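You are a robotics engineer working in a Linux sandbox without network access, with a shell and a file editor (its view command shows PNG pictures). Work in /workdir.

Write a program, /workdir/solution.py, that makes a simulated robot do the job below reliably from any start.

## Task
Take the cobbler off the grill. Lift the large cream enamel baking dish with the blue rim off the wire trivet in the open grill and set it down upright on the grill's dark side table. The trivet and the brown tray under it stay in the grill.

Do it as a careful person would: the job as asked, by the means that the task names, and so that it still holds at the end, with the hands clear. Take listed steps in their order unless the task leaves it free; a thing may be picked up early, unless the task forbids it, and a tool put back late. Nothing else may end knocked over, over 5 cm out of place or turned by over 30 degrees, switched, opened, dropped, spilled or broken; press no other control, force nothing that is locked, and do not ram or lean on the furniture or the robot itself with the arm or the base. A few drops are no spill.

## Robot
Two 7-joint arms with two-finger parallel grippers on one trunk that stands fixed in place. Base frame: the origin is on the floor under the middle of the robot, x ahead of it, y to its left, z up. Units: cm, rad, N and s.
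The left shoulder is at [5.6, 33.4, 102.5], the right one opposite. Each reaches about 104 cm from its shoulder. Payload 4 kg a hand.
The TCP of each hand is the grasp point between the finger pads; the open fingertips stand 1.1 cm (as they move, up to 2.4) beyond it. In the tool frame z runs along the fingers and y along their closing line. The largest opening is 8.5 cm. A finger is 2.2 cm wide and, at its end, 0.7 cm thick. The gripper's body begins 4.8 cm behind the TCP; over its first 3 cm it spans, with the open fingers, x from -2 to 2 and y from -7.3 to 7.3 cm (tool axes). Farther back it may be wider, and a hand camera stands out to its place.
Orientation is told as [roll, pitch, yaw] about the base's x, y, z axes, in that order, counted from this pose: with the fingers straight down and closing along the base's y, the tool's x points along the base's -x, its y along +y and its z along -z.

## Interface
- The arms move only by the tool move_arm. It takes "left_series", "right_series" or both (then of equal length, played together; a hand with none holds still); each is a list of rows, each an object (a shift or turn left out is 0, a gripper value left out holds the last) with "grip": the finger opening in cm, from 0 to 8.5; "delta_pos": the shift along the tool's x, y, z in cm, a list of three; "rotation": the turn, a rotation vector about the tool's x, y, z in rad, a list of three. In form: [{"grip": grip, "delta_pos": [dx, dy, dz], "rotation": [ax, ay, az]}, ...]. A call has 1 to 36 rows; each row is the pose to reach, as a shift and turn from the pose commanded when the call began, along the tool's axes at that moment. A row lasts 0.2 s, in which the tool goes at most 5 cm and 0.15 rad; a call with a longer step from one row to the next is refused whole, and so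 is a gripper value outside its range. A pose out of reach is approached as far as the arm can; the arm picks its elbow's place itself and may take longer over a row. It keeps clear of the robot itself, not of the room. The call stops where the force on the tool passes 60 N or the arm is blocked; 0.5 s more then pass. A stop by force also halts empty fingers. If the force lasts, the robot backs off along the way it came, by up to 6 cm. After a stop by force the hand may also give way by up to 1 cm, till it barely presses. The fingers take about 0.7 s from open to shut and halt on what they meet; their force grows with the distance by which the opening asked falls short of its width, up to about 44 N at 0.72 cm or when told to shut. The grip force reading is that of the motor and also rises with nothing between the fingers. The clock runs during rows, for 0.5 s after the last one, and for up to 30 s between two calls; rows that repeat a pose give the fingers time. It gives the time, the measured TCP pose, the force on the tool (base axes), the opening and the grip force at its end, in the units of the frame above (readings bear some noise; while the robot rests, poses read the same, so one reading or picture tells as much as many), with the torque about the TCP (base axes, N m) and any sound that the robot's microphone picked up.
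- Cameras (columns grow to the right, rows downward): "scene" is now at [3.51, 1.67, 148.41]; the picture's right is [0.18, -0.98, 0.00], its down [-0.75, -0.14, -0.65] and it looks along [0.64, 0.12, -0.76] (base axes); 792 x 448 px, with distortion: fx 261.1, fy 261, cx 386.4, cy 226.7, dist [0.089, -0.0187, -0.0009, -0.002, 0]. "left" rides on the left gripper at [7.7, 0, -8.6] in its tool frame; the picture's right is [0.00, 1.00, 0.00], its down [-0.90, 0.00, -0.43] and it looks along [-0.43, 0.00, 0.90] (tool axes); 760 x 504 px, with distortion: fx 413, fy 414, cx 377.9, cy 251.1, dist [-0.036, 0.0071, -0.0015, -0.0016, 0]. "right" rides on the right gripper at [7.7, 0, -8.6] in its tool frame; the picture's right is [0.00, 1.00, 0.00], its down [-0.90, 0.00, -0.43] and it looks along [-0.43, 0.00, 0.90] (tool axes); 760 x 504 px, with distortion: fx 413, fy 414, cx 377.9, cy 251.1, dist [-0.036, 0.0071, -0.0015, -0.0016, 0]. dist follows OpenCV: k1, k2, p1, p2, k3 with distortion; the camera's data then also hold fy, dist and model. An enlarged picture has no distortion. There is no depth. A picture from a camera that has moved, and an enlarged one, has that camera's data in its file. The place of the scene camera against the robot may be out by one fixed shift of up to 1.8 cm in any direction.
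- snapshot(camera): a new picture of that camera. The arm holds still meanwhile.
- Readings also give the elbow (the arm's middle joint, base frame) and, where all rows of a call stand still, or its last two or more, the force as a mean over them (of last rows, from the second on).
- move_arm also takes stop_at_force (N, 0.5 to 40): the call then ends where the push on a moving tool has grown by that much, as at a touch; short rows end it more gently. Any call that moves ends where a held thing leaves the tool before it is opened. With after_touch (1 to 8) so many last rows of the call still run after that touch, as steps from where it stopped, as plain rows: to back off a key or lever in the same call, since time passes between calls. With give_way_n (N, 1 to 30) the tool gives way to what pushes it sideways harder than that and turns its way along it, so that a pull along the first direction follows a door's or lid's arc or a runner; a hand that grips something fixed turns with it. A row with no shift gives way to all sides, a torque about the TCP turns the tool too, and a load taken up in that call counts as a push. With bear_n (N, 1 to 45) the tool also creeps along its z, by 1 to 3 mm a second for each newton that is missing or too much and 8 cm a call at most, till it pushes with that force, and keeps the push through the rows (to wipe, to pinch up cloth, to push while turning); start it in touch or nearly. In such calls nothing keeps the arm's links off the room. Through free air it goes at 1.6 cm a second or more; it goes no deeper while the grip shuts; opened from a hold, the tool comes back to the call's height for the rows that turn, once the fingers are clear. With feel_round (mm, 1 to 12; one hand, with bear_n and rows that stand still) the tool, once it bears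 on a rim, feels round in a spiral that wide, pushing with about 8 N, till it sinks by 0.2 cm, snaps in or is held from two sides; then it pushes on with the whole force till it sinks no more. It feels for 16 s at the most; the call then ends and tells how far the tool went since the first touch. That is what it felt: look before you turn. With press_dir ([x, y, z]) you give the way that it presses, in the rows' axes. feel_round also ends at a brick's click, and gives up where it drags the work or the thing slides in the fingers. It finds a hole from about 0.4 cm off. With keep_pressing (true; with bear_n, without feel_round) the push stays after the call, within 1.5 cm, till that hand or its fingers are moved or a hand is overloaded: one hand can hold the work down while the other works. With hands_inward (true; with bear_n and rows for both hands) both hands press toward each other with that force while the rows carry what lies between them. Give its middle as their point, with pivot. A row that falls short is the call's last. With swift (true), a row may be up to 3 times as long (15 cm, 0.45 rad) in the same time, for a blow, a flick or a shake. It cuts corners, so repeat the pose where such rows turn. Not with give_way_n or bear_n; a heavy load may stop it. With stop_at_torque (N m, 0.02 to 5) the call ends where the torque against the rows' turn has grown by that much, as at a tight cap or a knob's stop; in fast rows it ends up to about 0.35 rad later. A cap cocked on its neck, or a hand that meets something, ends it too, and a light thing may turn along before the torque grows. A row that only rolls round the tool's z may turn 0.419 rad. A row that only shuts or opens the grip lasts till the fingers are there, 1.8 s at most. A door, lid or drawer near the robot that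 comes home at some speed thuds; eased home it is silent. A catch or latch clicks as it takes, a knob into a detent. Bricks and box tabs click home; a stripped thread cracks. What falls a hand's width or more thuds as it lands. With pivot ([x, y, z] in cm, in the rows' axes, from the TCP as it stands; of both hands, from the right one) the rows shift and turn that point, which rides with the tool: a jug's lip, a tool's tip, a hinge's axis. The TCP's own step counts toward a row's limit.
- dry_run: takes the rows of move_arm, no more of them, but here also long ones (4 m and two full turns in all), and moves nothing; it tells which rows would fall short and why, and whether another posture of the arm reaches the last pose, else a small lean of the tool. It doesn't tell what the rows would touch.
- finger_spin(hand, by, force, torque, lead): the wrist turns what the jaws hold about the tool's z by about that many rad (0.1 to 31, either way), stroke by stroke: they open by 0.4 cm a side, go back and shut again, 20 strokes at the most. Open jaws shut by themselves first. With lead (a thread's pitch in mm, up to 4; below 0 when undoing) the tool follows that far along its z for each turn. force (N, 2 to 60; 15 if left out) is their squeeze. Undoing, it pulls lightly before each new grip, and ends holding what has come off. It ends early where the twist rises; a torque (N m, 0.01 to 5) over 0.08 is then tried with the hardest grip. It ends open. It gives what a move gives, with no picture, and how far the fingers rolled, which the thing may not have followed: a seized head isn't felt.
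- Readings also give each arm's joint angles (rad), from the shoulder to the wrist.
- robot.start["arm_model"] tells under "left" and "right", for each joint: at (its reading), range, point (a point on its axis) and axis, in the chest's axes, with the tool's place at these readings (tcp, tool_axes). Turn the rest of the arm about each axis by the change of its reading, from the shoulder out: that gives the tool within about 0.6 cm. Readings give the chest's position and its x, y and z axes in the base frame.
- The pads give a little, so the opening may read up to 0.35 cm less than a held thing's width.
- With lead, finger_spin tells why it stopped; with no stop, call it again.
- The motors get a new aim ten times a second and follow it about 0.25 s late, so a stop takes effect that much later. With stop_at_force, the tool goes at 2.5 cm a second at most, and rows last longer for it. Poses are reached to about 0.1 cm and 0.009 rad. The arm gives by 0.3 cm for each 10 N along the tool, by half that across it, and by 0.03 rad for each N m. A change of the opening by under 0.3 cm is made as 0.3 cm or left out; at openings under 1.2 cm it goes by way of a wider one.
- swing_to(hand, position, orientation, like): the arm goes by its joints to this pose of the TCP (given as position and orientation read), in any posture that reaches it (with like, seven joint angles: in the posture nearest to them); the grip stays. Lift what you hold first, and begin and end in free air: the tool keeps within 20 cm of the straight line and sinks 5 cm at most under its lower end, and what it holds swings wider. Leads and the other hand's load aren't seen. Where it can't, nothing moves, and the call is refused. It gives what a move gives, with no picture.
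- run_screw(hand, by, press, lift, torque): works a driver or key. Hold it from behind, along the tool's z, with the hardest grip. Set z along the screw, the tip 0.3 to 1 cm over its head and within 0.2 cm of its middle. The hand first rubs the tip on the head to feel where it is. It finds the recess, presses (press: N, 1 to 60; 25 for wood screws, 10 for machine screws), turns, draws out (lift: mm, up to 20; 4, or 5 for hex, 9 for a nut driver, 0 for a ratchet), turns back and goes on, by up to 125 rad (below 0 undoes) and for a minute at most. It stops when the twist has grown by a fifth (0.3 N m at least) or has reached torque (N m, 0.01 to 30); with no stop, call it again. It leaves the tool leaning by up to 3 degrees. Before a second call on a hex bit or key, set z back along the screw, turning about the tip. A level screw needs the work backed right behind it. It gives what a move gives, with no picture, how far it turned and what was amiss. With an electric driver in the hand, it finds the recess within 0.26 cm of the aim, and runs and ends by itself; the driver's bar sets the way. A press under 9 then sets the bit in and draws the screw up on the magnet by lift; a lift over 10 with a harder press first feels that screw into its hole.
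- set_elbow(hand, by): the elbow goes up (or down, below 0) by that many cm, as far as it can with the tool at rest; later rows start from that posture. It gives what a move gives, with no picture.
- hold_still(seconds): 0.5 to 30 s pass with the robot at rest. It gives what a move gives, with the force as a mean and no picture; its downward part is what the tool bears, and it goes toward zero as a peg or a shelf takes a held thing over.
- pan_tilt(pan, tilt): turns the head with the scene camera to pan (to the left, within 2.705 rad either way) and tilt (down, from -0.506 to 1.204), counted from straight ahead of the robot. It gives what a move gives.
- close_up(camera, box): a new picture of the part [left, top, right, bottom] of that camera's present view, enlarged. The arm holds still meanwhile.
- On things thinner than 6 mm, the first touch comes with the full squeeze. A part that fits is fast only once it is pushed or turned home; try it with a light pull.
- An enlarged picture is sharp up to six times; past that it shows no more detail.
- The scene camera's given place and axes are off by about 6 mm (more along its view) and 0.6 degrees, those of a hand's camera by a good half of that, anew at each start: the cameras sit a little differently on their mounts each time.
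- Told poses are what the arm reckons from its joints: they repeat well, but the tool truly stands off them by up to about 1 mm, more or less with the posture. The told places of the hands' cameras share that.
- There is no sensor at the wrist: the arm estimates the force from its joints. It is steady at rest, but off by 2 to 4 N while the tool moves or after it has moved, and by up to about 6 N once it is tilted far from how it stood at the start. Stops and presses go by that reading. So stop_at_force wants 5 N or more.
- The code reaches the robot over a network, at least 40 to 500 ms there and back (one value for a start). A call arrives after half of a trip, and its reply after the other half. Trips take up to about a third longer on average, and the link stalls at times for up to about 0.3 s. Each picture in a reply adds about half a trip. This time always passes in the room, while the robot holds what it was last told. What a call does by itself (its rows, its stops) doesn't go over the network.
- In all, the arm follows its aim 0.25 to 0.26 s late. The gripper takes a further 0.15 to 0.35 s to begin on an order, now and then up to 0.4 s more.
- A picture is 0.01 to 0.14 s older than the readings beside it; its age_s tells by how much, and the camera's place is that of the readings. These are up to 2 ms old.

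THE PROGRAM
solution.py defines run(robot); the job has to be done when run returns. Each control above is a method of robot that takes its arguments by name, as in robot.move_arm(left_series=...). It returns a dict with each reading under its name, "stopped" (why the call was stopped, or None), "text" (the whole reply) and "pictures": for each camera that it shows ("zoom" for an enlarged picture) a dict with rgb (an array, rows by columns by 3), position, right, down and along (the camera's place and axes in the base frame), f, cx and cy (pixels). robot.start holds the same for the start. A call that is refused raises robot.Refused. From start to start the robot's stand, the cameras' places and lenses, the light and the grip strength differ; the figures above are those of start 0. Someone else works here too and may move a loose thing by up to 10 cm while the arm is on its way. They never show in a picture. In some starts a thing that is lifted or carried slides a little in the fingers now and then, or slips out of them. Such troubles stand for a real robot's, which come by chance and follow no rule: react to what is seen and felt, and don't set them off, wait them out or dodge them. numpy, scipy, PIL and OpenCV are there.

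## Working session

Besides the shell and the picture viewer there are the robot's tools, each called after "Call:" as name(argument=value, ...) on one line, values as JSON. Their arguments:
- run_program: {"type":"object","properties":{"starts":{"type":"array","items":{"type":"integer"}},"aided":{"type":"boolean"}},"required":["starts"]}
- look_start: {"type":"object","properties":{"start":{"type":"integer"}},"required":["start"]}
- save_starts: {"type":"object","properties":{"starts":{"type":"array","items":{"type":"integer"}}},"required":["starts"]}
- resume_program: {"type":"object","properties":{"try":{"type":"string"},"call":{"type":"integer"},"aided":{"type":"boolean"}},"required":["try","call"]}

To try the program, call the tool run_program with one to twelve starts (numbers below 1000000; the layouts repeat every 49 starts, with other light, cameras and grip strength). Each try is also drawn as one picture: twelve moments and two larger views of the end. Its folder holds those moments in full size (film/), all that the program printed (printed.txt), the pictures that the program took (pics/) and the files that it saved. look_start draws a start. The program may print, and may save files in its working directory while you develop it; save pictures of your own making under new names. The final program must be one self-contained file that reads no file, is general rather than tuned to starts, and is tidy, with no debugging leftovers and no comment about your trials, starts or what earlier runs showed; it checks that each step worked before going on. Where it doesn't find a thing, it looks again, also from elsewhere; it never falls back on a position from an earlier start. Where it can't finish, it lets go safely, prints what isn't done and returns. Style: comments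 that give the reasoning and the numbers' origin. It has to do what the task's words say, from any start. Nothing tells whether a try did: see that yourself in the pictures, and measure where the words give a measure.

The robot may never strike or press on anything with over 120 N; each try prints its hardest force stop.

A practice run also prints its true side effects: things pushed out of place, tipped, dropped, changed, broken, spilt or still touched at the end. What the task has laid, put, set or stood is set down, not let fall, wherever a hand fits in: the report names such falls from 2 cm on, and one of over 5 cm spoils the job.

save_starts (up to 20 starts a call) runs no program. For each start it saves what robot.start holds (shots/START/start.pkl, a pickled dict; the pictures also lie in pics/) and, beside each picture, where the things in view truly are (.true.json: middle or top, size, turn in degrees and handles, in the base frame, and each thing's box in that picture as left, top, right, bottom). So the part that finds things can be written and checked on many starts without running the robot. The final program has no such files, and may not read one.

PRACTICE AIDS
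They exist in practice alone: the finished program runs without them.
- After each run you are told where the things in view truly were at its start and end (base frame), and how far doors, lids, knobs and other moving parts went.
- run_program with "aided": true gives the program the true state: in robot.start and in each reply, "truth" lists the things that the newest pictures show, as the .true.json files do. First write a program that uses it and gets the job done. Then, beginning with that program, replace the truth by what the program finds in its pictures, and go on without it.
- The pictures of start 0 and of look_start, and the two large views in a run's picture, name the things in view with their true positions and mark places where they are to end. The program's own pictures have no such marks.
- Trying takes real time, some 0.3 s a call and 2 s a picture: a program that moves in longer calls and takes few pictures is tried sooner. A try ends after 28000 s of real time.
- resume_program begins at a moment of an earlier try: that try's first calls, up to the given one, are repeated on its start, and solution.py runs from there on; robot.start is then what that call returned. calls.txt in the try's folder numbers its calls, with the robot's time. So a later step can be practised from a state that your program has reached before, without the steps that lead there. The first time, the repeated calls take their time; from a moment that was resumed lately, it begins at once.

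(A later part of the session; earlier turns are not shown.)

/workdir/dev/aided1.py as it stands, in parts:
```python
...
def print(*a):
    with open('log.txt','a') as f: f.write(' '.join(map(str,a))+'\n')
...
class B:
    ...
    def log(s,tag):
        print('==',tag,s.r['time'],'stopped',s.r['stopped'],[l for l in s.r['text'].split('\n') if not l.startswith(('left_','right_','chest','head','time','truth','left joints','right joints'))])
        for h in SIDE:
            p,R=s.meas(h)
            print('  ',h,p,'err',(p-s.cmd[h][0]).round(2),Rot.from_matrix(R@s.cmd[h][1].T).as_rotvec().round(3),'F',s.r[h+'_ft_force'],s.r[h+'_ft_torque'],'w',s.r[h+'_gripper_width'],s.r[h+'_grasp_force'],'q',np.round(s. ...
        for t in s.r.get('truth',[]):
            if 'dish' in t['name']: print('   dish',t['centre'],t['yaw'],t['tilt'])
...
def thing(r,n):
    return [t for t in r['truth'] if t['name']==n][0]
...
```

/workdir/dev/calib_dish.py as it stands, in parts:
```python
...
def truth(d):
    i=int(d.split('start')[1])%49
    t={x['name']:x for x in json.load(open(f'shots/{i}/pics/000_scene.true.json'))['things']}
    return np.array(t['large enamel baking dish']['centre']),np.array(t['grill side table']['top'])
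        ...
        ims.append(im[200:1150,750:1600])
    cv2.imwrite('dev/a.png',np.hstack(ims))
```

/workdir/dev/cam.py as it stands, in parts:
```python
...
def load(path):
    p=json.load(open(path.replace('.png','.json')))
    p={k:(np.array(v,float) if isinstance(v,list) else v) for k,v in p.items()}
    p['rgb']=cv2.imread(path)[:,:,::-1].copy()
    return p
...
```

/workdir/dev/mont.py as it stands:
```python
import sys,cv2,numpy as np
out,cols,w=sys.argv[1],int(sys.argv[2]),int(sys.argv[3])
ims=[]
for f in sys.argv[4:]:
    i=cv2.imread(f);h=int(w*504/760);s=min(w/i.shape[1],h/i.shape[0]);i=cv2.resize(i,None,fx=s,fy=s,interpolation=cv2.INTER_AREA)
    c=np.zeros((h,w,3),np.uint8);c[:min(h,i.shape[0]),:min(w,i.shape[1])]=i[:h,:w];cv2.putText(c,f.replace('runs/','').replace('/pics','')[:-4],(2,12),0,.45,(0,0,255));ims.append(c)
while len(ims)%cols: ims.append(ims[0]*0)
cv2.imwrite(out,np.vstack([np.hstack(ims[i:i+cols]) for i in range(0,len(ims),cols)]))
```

View /workdir/dev/m0.png

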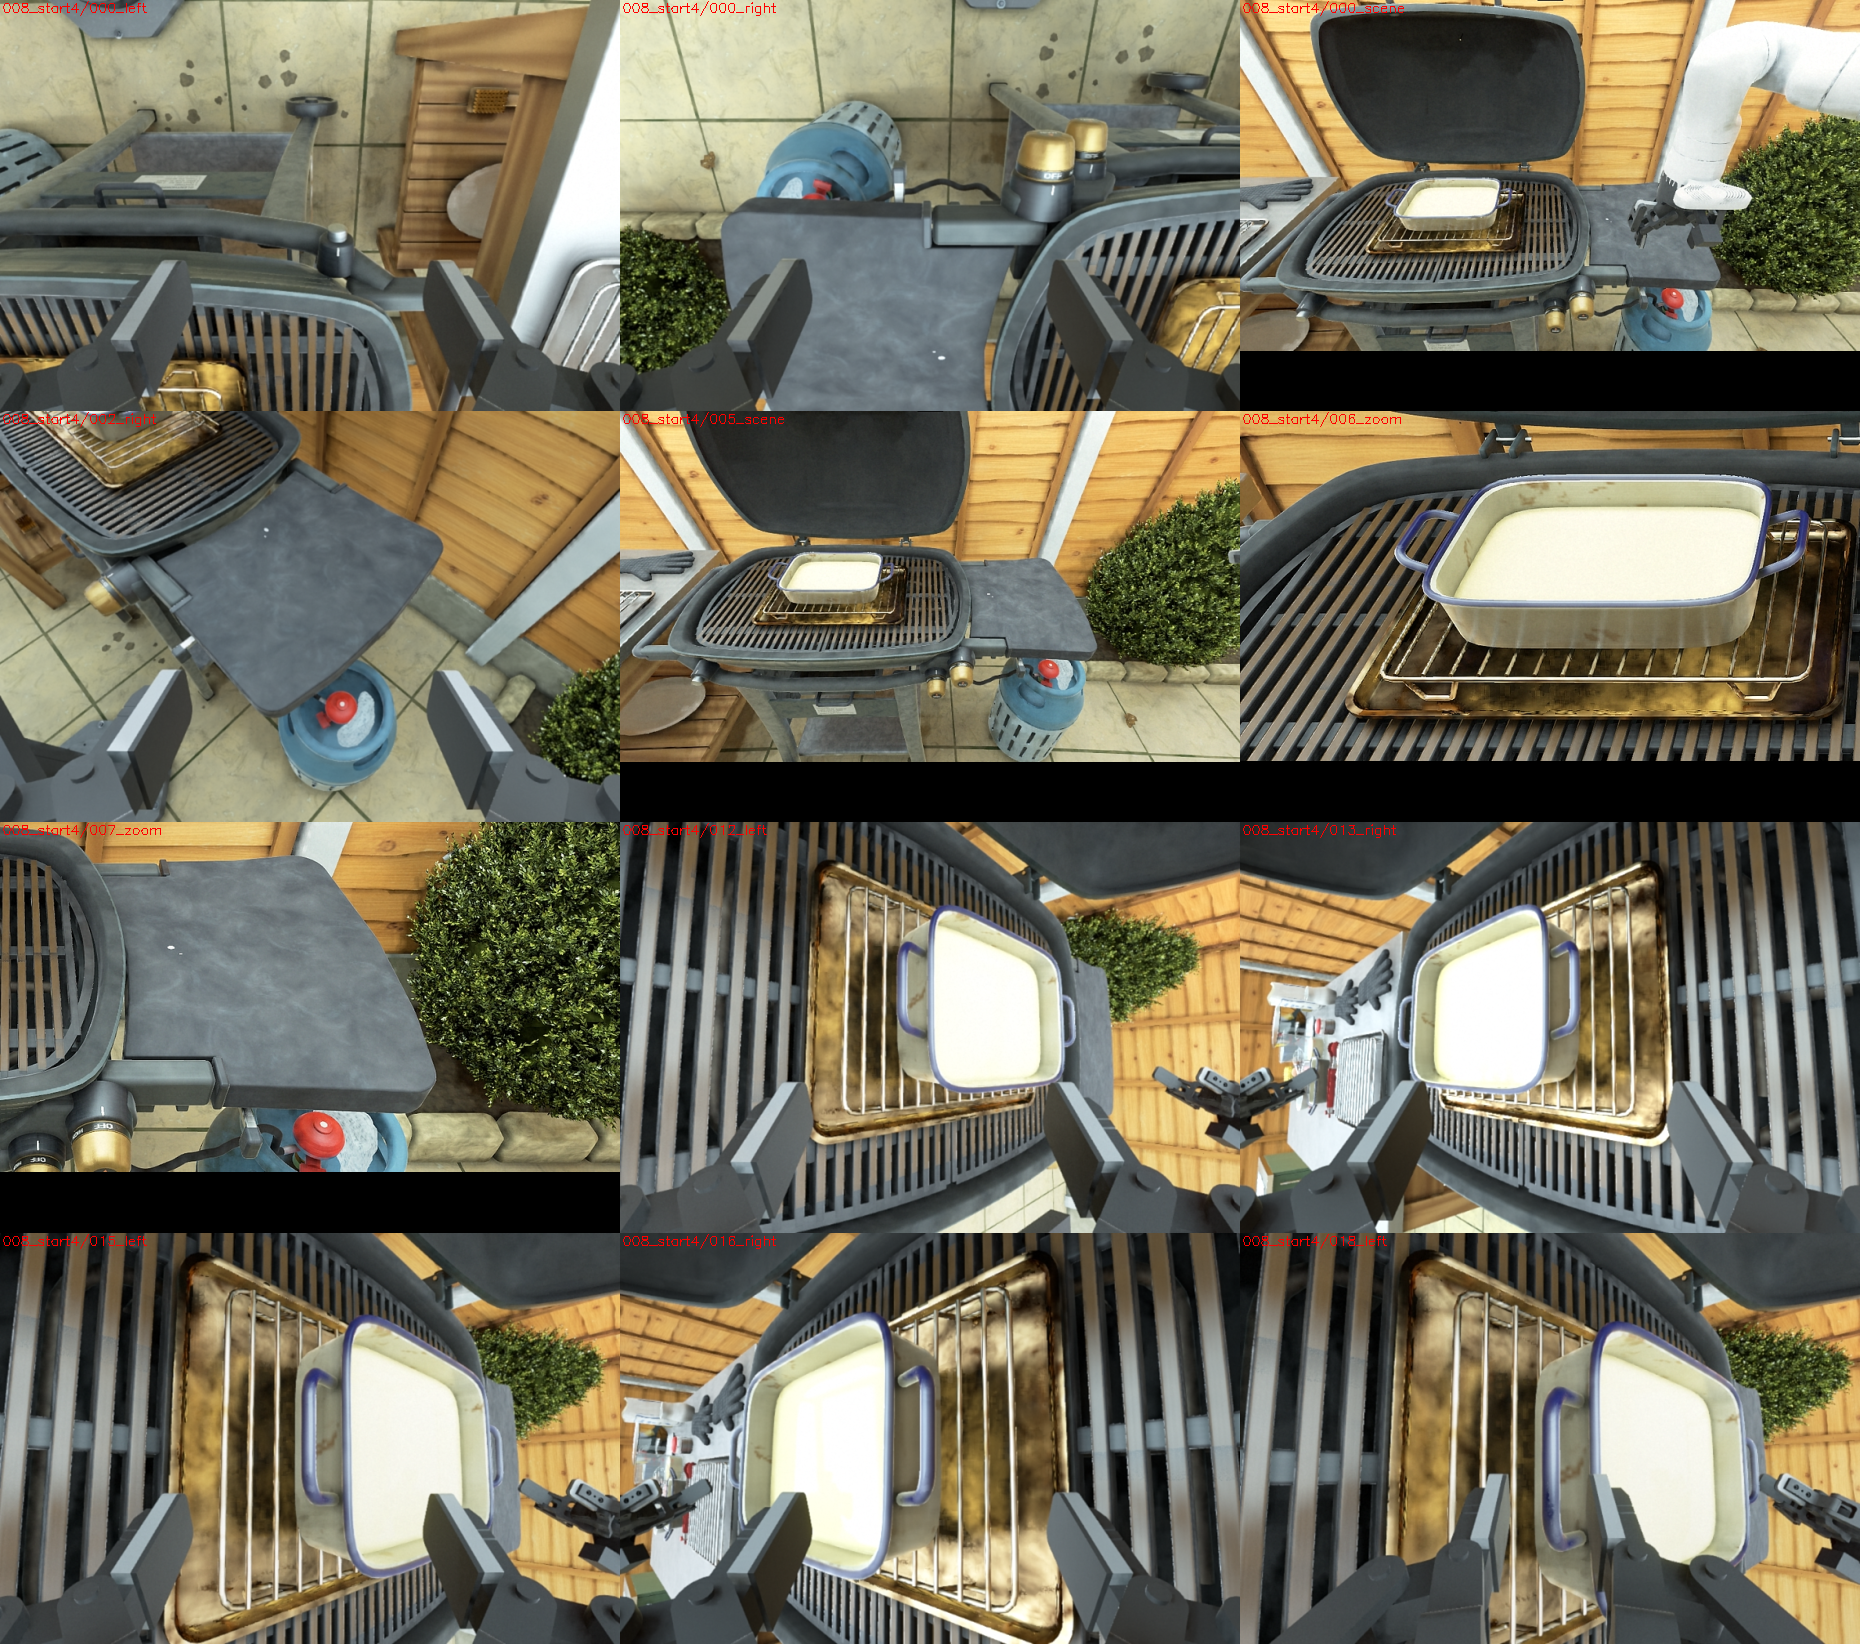

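```bash
cd /workdir; cat > dev/vis.py <<'EOF'
import cv2
import numpy as np
from scipy.optimize import least_squares
from scipy.spatial.transform import Rotation

UP = np.array([0.0, 0.0, 1.0])

def unit(v):
    return v / np.linalg.norm(v, axis=-1, keepdims=True)

def turn(vector):
    return Rotation.from_rotvec(vector).as_matrix()

class Pose:
    def __init__(self, place, axes=np.eye(3)):
        self.place, self.axes = np.array(place, float), np.array(axes, float)
    def __matmul__(self, other):
        return Pose(self.point(other.place), self.axes @ other.axes)
    def point(self, local):
        return self.place + np.asarray(local, float) @ self.axes.T
    def inverse(self):
        return Pose(-self.place @ self.axes, self.axes.T)
    def moved(self, shift, rotation=(0, 0, 0)):
        return Pose(self.place + shift, turn(rotation) @ self.axes)

class View:
    def __init__(self, picture, offset=np.zeros(3)):
        self.rgb = picture["rgb"].astype(np.float32)
        axes = np.column_stack([picture[k] for k in ("right", "down", "along")])
        self.pose = Pose(picture["position"] + axes @ offset, axes)
        self.focal = np.array([picture["f"], picture.get("fy", picture["f"])])
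        self.centre = np.array([picture["cx"], picture["cy"]])
        self.dist = picture.get("dist", np.zeros(5))
        self.size = np.array(self.rgb.shape[1::-1])
    def project(self, points):
        x, y, z = np.moveaxis((points - self.pose.place) @ self.pose.axes, -1, 0)
        z = np.maximum(z, np.hypot(x, y) / 1.9)
        x, y = x / z, y / z
        k1, k2, p1, p2, k3 = self.dist
        r = x * x + y * y
        gain = 1 + r * (k1 + r * (k2 + r * k3))
        bent = np.stack([x * gain + 2 * p1 * x * y + p2 * (r + 2 * x * x),
                         y * gain + 2 * p2 * x * y + p1 * (r + 2 * y * y)], -1)
        return bent * self.focal + self.centre

def sample(image, pixels):
    pixels = pixels.astype(np.float32)
    return cv2.remap(image, pixels[..., 0], pixels[..., 1], cv2.INTER_LINEAR)

def blur(image, sigma):
    return cv2.GaussianBlur(image, (0, 0), sigma)

def ramp(value, low, high):
    return np.clip((value - low) / (high - low), 0, 1)
EOF
cat > dev/stats.py <<'EOF'
import sys,glob,pickle;sys.path.insert(0,'dev')
from vis import *
from cam import load
from calib_dish import truth
np.set_printoptions(suppress=True,linewidth=200)
def st(v,P):
    L=np.log(blur(v.rgb,1.)+10);c=sample(L,v.project(P)[None])[0]
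    g=L.mean(2);rough=np.sqrt(np.maximum(blur(g*g,2.5)-blur(g,2.5)**2,0));r=sample(rough,v.project(P)[None])[0]
    top=np.percentile(g,98)
    return np.r_[np.exp(np.median(c.mean(1)))-10,np.exp(top)-10,np.median(c[:,0]-c[:,2]),np.median(c[:,1]-(c[:,0]+c[:,2])/2),np.percentile(r,[50,90])].round(3)
G=np.array([[x,y,0.] for x in np.linspace(-1,1,12) for y in np.linspace(-1,1,12)])
for d in sorted(glob.glob('runs/00[78]_*')):
    c,t=truth(d)
    r=View(load(sorted(glob.glob(d+'/pics/*_right.png'))[1]));s=View(load(sorted(glob.glob(d+'/pics/*_scene.png'))[1]))
    print(d[5:],'T',st(r,t+G*[14,11,0]),st(s,t+G*[14,11,0]),'D',st(s,c+G*[3,8,0]+[0,0,0]))
EOF
python dev/stats.py; python dev/mont.py dev/m0.png 4 470 $(for d in runs/00[78]_*; do ls $d/pics/*_right.png | sed -n 2p; done | head -12)
```

```text
007_start1 T [ 92.226 174.057  -0.106   0.024   0.018   0.031] [123.009 237.133  -0.085   0.017   0.028   0.047] D [249.761 237.133   0.054   0.027   0.003   0.082]
007_start2 T [100.562 190.026  -0.057   0.022   0.018   0.03 ] [105.721 207.822  -0.089   0.023   0.029   0.05 ] D [230.121 207.822   0.142   0.047   0.003   0.005]
007_start3 T [ 98.498 186.827  -0.005   0.016   0.019   0.034] [115.292 219.135  -0.096   0.028   0.026   0.045] D [242.88  219.135   0.091   0.04    0.003   0.058]
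008_start10 T [100.851 187.772  -0.09    0.027   0.019   0.034] [112.404 209.797  -0.135   0.021   0.032   0.05 ] D [236.938 209.797   0.054   0.038   0.039   0.268]
008_start11 T [119.375 213.134  -0.124   0.02    0.016   0.029] [136.82  251.042  -0.128   0.023   0.029   0.046] D [254.505 251.042  -0.     -0.      0.002   0.044]
008_start12 T [ 86.543 161.337  -0.175   0.036   0.017   0.029] [103.801 209.655  -0.133   0.018   0.027   0.046] D [237.973 209.655   0.13    0.055   0.003   0.054]
008_start4 T [104.342 187.863  -0.154   0.024   0.019   0.031] [125.31  236.23   -0.104   0.027   0.028   0.044] D [249.303 236.23    0.056   0.028   0.003   0.021]
008_start48 T [107.415 204.528  -0.196   0.038   0.019   0.031] [ 96.912 215.465  -0.116   0.031   0.028   0.049] D [171.87  215.465  -0.048   0.035   0.3     0.56 ]
008_start5 T [ 92.854 173.581  -0.08    0.034   0.019   0.033] [106.08  210.737  -0.208   0.041   0.03    0.048] D [241.061 210.737   0.043   0.077   0.021   0.199]
008_start6 T [109.607 201.097  -0.201   0.034   0.018   0.029] [109.939 222.173  -0.092   0.019   0.031   0.045] D [234.222 222.173   0.102   0.028   0.008   0.116]
008_start7 T [ 97.739 197.842  -0.227   0.015   0.02    0.032] [102.928 207.393  -0.181   0.035   0.028   0.045] D [228.332 207.393   0.033   0.063   0.002   0.078]
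008_start8 T [102.323 190.372  -0.116   0.022   0.019   0.033] [100.887 194.139  -0.11    0.022   0.032   0.051] D [224.045 194.139   0.131   0.058   0.011   0.146]
008_start9 T [100.148 188.916  -0.1     0.027   0.019   0.032] [116.961 217.158  -0.077   0.026   0.026   0.044] D [235.955 217.158   0.079   0.039   0.002   0.02 ]
```

View /workdir/dev/m0.png

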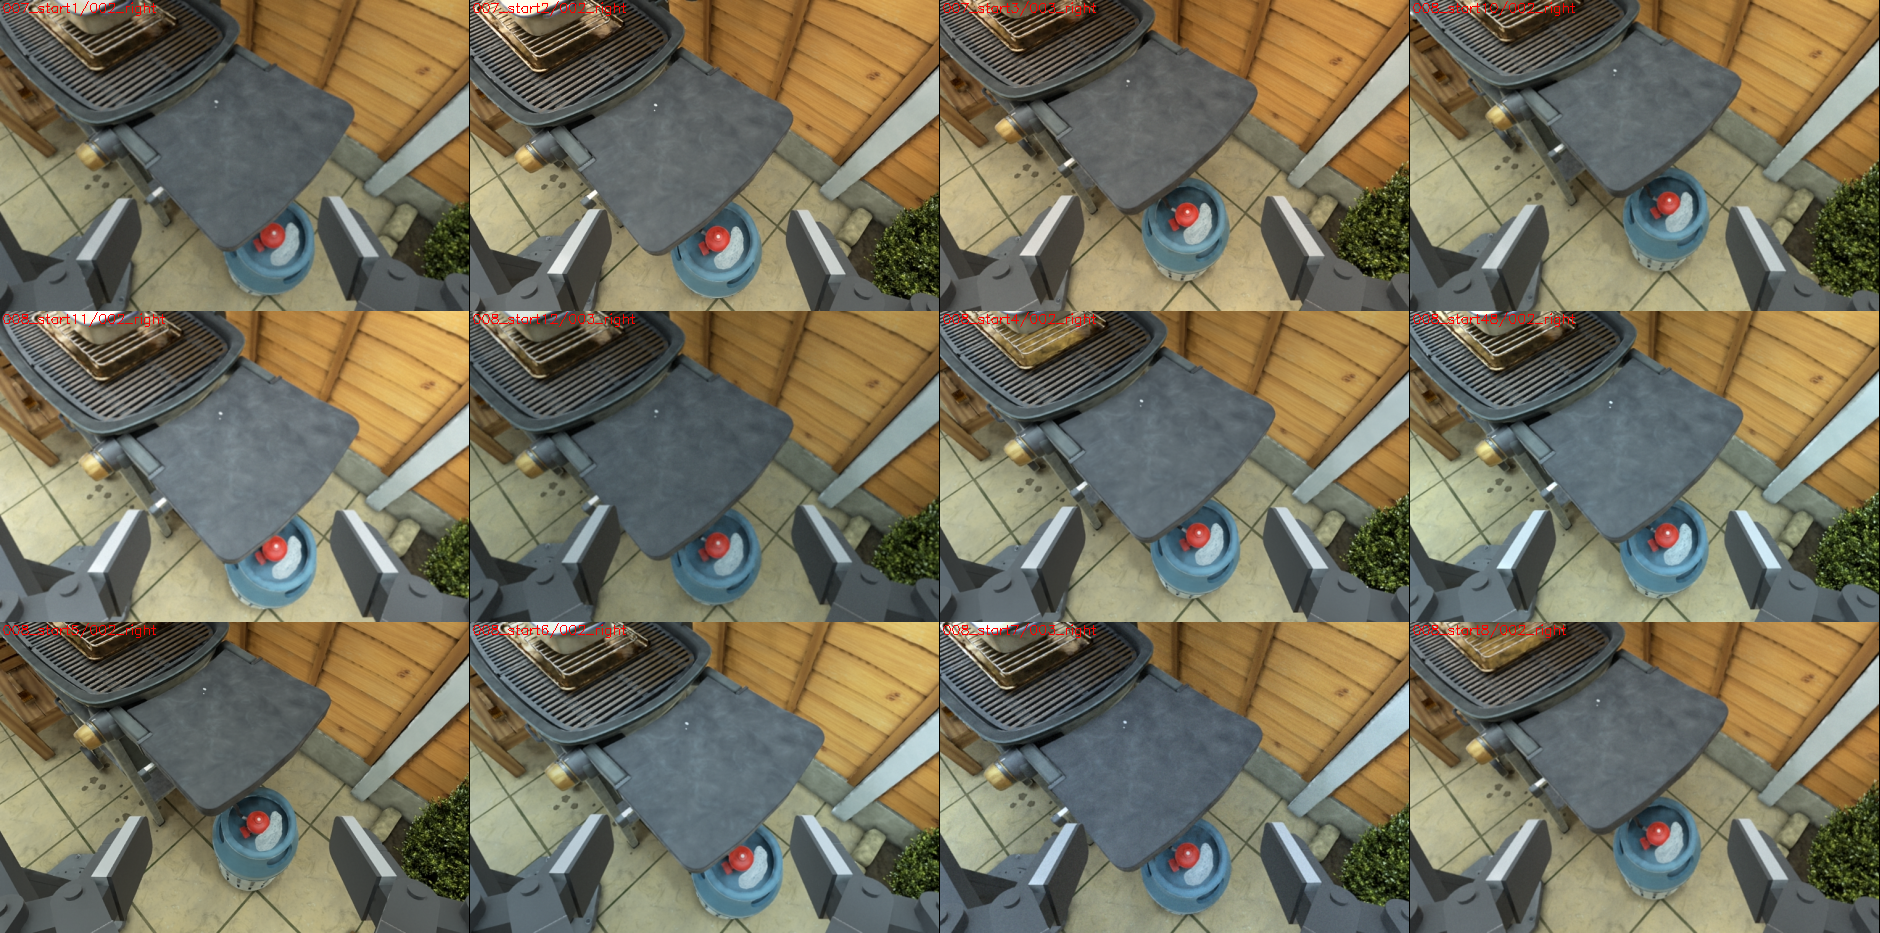

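```bash
cd /workdir; cat >> dev/vis.py <<'EOF'

def outline(corners, count):
    """Evenly spaced points along a polyline (anticlockwise), with their outward normals."""
    corners = np.array(corners, float)
    run = np.r_[0, np.cumsum(np.linalg.norm(np.diff(corners, axis=0), axis=1))]
    def at(s):
        return np.column_stack([np.interp(s, run, corners[:, 0]), np.interp(s, run, corners[:, 1]), 0 * s])
    s = (np.arange(count) + 0.5) / count * run[-1]
    return at(s), np.cross(unit(at(s + 0.2) - at(s - 0.2)), UP)

def rounded_box(half_x, half_y, radius):
    points = []
    for quarter, signs in enumerate([(1, 1), (-1, 1), (-1, -1), (1, -1)]):
        angle = (quarter + np.linspace(0, 1, 12)) * np.pi / 2
        middle = np.multiply(signs, (half_x - radius, half_y - radius))
        points += list(middle + radius * np.column_stack([np.cos(angle), np.sin(angle)]))
    return np.array(points + points[:1])

class Dish:
    shape = rounded_box(9.17, 13.9, 4.29)
    border = outline(shape, 96)
    yaws = np.radians(np.arange(-75, 91, 15))
    step = 25
    @staticmethod
    def likeness(rgb):
        log = np.log(rgb + 10)
        light = log.mean(2)
        warmth = log[..., 0] - log[..., 2]
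        return ramp(light - np.percentile(light, 95), -0.8, 0) * ramp(abs(warmth - 0.12), 0.45, 0.2)
    @staticmethod
    def contrast(rgb):
        return (rgb[..., 0] + rgb[..., 1]) / 2 - 0.7 * rgb[..., 2]
    @classmethod
    def seen_edge(cls, eye):
        points, normals = cls.border
        across = unit(np.cross(np.cross(normals, UP), points - eye))
        inward = -across * np.sign(np.sum(across * normals, 1, keepdims=True))
        return points + 0.27 * inward, inward

class Table:
    half = [(20.3, 7), (20.5, -4), (21.3, -11), (20.8, -13.5), (18.5, -15), (10, -16.2), (0, -16.7)]
    shape = np.array([(-20.3, 16.2)] + [(-x, y) for x, y in half] + half[-2::-1] + [(20.3, 16.2)])
    border = outline(shape[1:-1], 64)
    yaws = np.radians([-20, -10, 0, 10, 20])
    step = 0.1
    skirt = 4.2
    @staticmethod
    def contrast(rgb):
        log = np.log(rgb + 10)
        return -np.minimum(abs(log[..., 0] - log[..., 2] + 0.1), 0.5)
    @classmethod
    def likeness(cls, rgb):
        light = blur(np.log(rgb.mean(2) + 10), 1)
        rough = np.sqrt(np.maximum(blur(light ** 2, 2) - blur(light, 2) ** 2, 0))
        level = light - np.percentile(light, 95)
        return ramp(cls.contrast(blur(rgb, 1)), -0.25, -0.12) * ramp(rough, 0.1, 0.05) * ramp(abs(level + 0.65), 0.6, 0.35)
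    @classmethod
    def seen_edge(cls, eye):
        points, normals = cls.border
        facing = np.sum((eye - points) * normals, 1, keepdims=True) > 0
        return points - cls.skirt * UP * facing, -normals

def search(view, thing, low, high, count=3):
    like = blur(thing.likeness(view.rgb), 1)
    margin = 32
    xs = np.arange(low[0] - margin, high[0] + margin)
    ys = np.arange(low[1] - margin, high[1] + margin)
    plane = np.stack(np.meshgrid(xs, ys, [0.0]), -1)[:, :, 0]
    templates = []
    for yaw in thing.yaws:
        inside = np.zeros((2 * margin + 1,) * 2, np.uint8)
        corners = thing.shape @ turn(yaw * UP)[:2, :2].T + margin
        cv2.fillPoly(inside, [np.int32(corners * 16)], 1, shift=4)
        band = cv2.dilate(inside, np.ones((7, 7))) - inside
        templates.append(np.float32(inside / inside.sum() - band / band.sum()))
    heights = np.arange(low[2], high[2] + 1, 3.0)
    scores = np.array([[cv2.matchTemplate(top, t, cv2.TM_CCORR) for t in templates]
                       for top in (sample(like, view.project(plane + z * UP)) for z in heights)])
    found = []
    for _ in range(count):
        k, a, j, i = np.unravel_index(scores.argmax(), scores.shape)
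        pose = Pose([low[0] + i, low[1] + j, heights[k]], turn(thing.yaws[a] * UP))
        found.append((pose, scores[k, a, j, i]))
        for n, z in enumerate(heights):
            eye = view.pose.place
            x, y = (eye + (pose.place - eye) * (z - eye[2]) / (heights[k] - eye[2]) - low)[:2].astype(int)
            scores[n, :, max(y - 6, 0):max(y + 7, 0), max(x - 6, 0):max(x + 7, 0)] = -1
    return found

def edge_pixels(view, thing, pose):
    points, inward = thing.seen_edge(pose.inverse().point(view.pose.place))
    return view.project(pose.point(points)), points, inward

def measure_edges(view, contrast, thing, pose, reach):
    pixels, points, inward = edge_pixels(view, thing, pose)
    along = view.project(pose.point(points + 0.1 * np.cross(thing.border[1], UP))) - pixels
    normal = unit(along[:, ::-1] * [-1, 1])
    normal *= np.sign(np.sum(normal * (view.project(pose.point(points + 0.1 * inward)) - pixels), 1, keepdims=True))
    scale = view.focal[0] / np.linalg.norm(pose.point(points) - view.pose.place, axis=1)
    offsets = np.maximum(reach * scale, 4)[:, None] * np.linspace(-1, 1, 61)
    line = pixels[:, None] + offsets[..., None] * normal[:, None]
    profile = sample(contrast, line)
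    slope = np.gradient(cv2.GaussianBlur(profile, (9, 1), 1.5), axis=1)
    best, rows = slope.argmax(1), np.arange(len(points))
    rise = profile[rows, np.minimum(best + 12, 60)] - profile[rows, np.maximum(best - 12, 0)]
    inside = np.all((line >= 0) & (line <= view.size - 1), axis=(1, 2))
    good = inside & (rise > thing.step) & (best > 1) & (best < 59)
    return line[rows, best], normal / scale[:, None], good

def fit(views, thing, pose, tilts=False, reaches=(2.5, 1.5, 0.8, 0.5)):
    contrasts = [blur(thing.contrast(view.rgb), 0.8) for view in views]
    free = np.array([1, 1, 1, tilts, tilts, 1.0]) * [1, 1, 1, .05, .05, .05]
    for reach in reaches:
        edges = [measure_edges(v, c, thing, pose, reach) for v, c in zip(views, contrasts)]
        def changed(x):
            return pose.moved(*np.split(x * free, 2))
        def misses(x):
            return np.array([np.where(good, np.sum((edge_pixels(view, thing, changed(x))[0] - found) * normal, 1), np.nan)
                             for view, (found, normal, good) in zip(views, edges)])
        x = least_squares(lambda x: np.r_[np.nan_to_num(misses(x)).ravel(), 0.01 * x], np.zeros(6), loss="cauchy", f_scale=reach / 5, max_nfev=15).x
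        last = misses(x)
        pose = changed(x)
    return pose, np.mean(abs(np.nan_to_num(last, nan=9)) < thing.tolerance, axis=1)
Dish.tolerance=.2
Table.tolerance=.5
EOF
cat > dev/t1.py <<'EOF'
import sys,glob,pickle,time;sys.path.insert(0,'dev')
from vis import *
from cam import load
from calib_dish import truth
np.set_printoptions(suppress=True,linewidth=220,precision=2)
LOW,HIGH=np.array([35,-80,76]),np.array([105,80,112])
def yaw(p): return np.degrees(Rotation.from_matrix(p.axes).as_rotvec())
for d in sorted(glob.glob('runs/00[78]_*')):
    c,t=truth(d);c=np.r_[c[:2],98.72]
    r=View(load(sorted(glob.glob(d+'/pics/*_right.png'))[1]));s=View(load(sorted(glob.glob(d+'/pics/*_scene.png'))[1]))
    zd,zt=[View(load(f)) for f in sorted(glob.glob(d+'/pics/*_zoom.png'))]
    t0=time.time();print(d)
    for name,th,v,z,tr in(('D',Dish,s,zd,c),('Ts',Table,s,zt,t),('Th',Table,r,r,t)):
        f=search(v,th,LOW,HIGH);p,q=fit([z],th,f[0][0])
        print('  ',name,f[0][0].place-tr,yaw(f[0][0])[2].round(),np.array([a[1] for a in f]),'->',p.place-tr,yaw(p)[2].round(1),q,'others',np.array([fit([v],th,a[0])[1][0] for a in f]))
print(time.time()-t0)
EOF
python dev/t1.py
```

```text
runs/007_start1
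   D [0.5  0.2  1.28] 0.0 [0.71 0.53 0.49] -> [0.53 0.36 0.88] -0.3 [1.] others [0.95 0.44 0.45]
   Ts [ 2.   1.  -0.5] 0.0 [0.78 0.54 0.54] -> [0.67 0.65 0.38] -0.0 [0.86] others [0.75 0.53 0.31]
   Th [ 0.   1.  -0.5] 0.0 [0.82 0.55 0.51] -> [-0.51  0.09  0.46] 1.2 [0.94] others [0.94 0.39 0.44]
runs/007_start2
   D [-1.5  -0.8   1.28] 0.0 [0.71 0.53 0.47] -> [-0.95 -0.24  0.99] -0.3 [0.98] others [0.9  0.39 0.38]
   Ts [ 3.  -2.  -3.5] 0.0 [0.75 0.53 0.53] -> [-0.57 -0.46  0.15] 0.6 [0.86] others [0.84 0.58 0.81]
   Th [-1.   0.  -0.5] 0.0 [0.86 0.59 0.52] -> [-0.49 -0.21 -0.35] 1.1 [0.88] others [0.88 0.39 0.41]
runs/007_start3
   D [-4.5  -1.8   4.28] 0.0 [0.69 0.5  0.49] -> [-0.96  0.78  1.95] 0.5 [1.] others [0.78 0.43 0.35]
   Ts [-5.   5.   5.5] 0.0 [0.74 0.58 0.53] -> [-0.09  1.66  1.67] 0.7 [0.83] others [0.77 0.77 0.67]
   Th [ 0.   1.  -0.5] 0.0 [0.85 0.55 0.55] -> [ 0.2   1.46 -0.89] -1.8 [0.75] others [0.75 0.53 0.45]
runs/008_start10
   D [1.5  0.2  1.28] 0.0 [0.72 0.52 0.49] -> [-0.52 -0.24  2.35] 0.1 [1.] others [0.83 0.36 0.35]
   Ts [0.  2.  2.5] 0.0 [0.75 0.55 0.54] -> [0.08 0.31 1.89] 0.6 [0.84] others [0.77 0.27 0.61]
   Th [ 0.   0.  -0.5] 0.0 [0.83 0.57 0.54] -> [-0.27 -0.11 -0.12] 1.5 [0.75] others [0.75 0.25 0.33]
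runs/008_start11
   D [-0.5  -0.8   1.28] 0.0 [0.73 0.53 0.49] -> [ 0.11 -0.28  0.77] 0.3 [1.] others [0.71 0.43 0.31]
   Ts [ 2.   0.  -0.5] 0.0 [0.78 0.55 0.53] -> [ 0.82 -0.74  0.25] 0.7 [0.83] others [0.78 0.52 0.81]
   Th [ 0.   0.  -0.5] 0.0 [0.82 0.55 0.48] -> [ 0.06 -0.54  0.59] -0.4 [0.92] others [0.92 0.44 0.41]
runs/008_start12
   D [ 0.5  -0.8   1.28] 0.0 [0.71 0.53 0.49] -> [ 0.48 -0.59  1.26] -0.7 [1.] others [0.97 0.34 0.41]
   Ts [-2.   3.   2.5] 0.0 [0.76 0.56 0.55] -> [ 0.86 -0.11  0.12] 0.1 [0.86] others [0.81 0.83 0.34]
   Th [ 1.   1.  -0.5] 0.0 [0.77 0.51 0.49] -> [0.3  0.39 0.11] 1.2 [0.72] others [0.72 0.36 0.41]
runs/008_start4
   D [ 3.5   0.2  -1.72] 0.0 [0.69 0.53 0.5 ] -> [ 0.92 -0.97 -0.01] -0.1 [1.] others [0.97 0.38 0.41]
   Ts [-3.   2.   2.5] 0.0 [0.76 0.61 0.53] -> [ 0.66 -1.    0.02] -0.2 [0.86] others [0.83 0.83 0.81]
   Th [-3.  -1.   2.5] 0.0 [0.78 0.58 0.49] -> [-2.58 -0.26  2.62] -0.9 [0.62] others [0.62 0.56 0.38]
runs/008_start48
   D [ 26.5   18.2  -19.72] 15.0 [0.54 0.53 0.45] -> [ 17.72  12.46 -12.5 ] 7.3 [0.25] others [0.25 0.31 0.29]
   Ts [-1.   1.   2.5] 0.0 [0.77 0.56 0.53] -> [-0.94 -0.49  2.36] 0.2 [0.86] others [0.84 0.33 0.52]
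   Th [ 0.   1.  -0.5] 0.0 [0.76 0.51 0.51] -> [-0.28  0.33 -0.23] 1.2 [0.75] others [0.75 0.33 0.23]
runs/008_start5
   D [ 0.5  -0.8   1.28] 0.0 [0.72 0.51 0.47] -> [ 0.27 -0.44  1.29] 0.2 [1.] others [0.8  0.41 0.38]
   Ts [-2.   2.   2.5] 0.0 [0.76 0.61 0.52] -> [ 0.85 -0.    0.92] 0.8 [0.75] others [0.69 0.7  0.38]
   Th [ 1.   1.  -0.5] 0.0 [0.83 0.57 0.53] -> [ 1.19  1.17 -0.06] -1.9 [0.78] others [0.78 0.45 0.66]
runs/008_start6
   D [ 0.5  -1.8   1.28] 0.0 [0.72 0.54 0.49] -> [-0.24 -1.53  1.55] -0.5 [1.] others [0.83 0.38 0.44]
   Ts [ 2.  -1.  -0.5] 0.0 [0.8  0.54 0.53] -> [-0.22 -1.25  0.95] -0.3 [0.86] others [0.78 0.5  0.72]
   Th [ 0.   1.  -0.5] 0.0 [0.76 0.53 0.5 ] -> [-0.   -0.04  0.53] -0.5 [0.89] others [0.89 0.42 0.58]
runs/008_start7
   D [0.5  0.2  1.28] 0.0 [0.71 0.53 0.48] -> [-0.28 -0.11  1.99] 0.0 [1.] others [0.95 0.4  0.02]
   Ts [0.  2.  2.5] 0.0 [0.77 0.54 0.53] -> [0.06 0.23 1.75] -0.2 [0.84] others [0.8  0.39 0.8 ]
   Th [-2.   0.   2.5] 0.0 [0.69 0.51 0.45] -> [-0.98  0.12  1.35] 1.0 [0.58] others [0.58 0.41 0.34]
runs/008_start8
   D [ 0.5  -0.8   1.28] 0.0 [0.71 0.52 0.46] -> [ 0.41 -0.45  1.  ] 1.1 [1.] others [0.78 0.41 0.38]
   Ts [ 3.  -1.  -0.5] 0.0 [0.76 0.56 0.53] -> [0.03 0.02 2.24] 0.1 [0.84] others [0.72 0.7  0.3 ]
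   Th [ 0.   1.  -0.5] 0.0 [0.81 0.54 0.51] -> [-0.4   0.3   0.36] 2.1 [0.72] others [0.72 0.33 0.39]
runs/008_start9
   D [-0.5   0.2   1.28] 0.0 [0.72 0.53 0.48] -> [-0.84  0.68  1.46] 0.5 [1.] others [0.92 0.41 0.24]
   Ts [-3.   3.   2.5] 0.0 [0.76 0.6  0.5 ] -> [0.31 0.78 0.61] 1.3 [0.86] others [0.84 0.66 0.25]
   Th [ 0.   0.  -0.5] 0.0 [0.82 0.55 0.51] -> [ 0.07  0.22 -0.61] 1.1 [0.84] others [0.84 0.44 0.36]
0.7700371742248535
```

```bash
cd /workdir; cat > dev/t2.py <<'EOF'
import sys,glob,pickle,time;sys.path.insert(0,'dev')
from vis import *
from cam import load
from calib_dish import truth
ims=[]
for d in ['runs/008_start4','runs/008_start7','runs/008_start5','runs/008_start12']:
    c,t=truth(d)
    r=View(load(sorted(glob.glob(d+'/pics/*_right.png'))[1]))
    p=Pose(t);im=r.rgb[:,:,::-1].astype(np.uint8).copy();im=cv2.resize(im,None,fx=2,fy=2,interpolation=cv2.INTER_CUBIC)
    u=edge_pixels(r,Table,p)[0];f,n,g=measure_edges(r,blur(Table.contrast(r.rgb),.8),Table,p,2.)
    for a,b,k in zip(u,f,g):
        cv2.circle(im,tuple(int(v*2+1) for v in a),1,(0,255,0),-1)
        if k: cv2.circle(im,tuple(int(v*2+1) for v in b),2,(0,0,255),-1)
    ims.append(im[60:860,400:1250])
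s=cv2.imread(sorted(glob.glob('runs/008_start48/pics/*_scene.png'))[1])
cv2.imwrite('dev/a.png',np.vstack([np.hstack(ims[:2]),np.hstack(ims[2:])]))
cv2.imwrite('dev/m1.png',s)
EOF
python dev/t2.py
```

```text
(no output)
```

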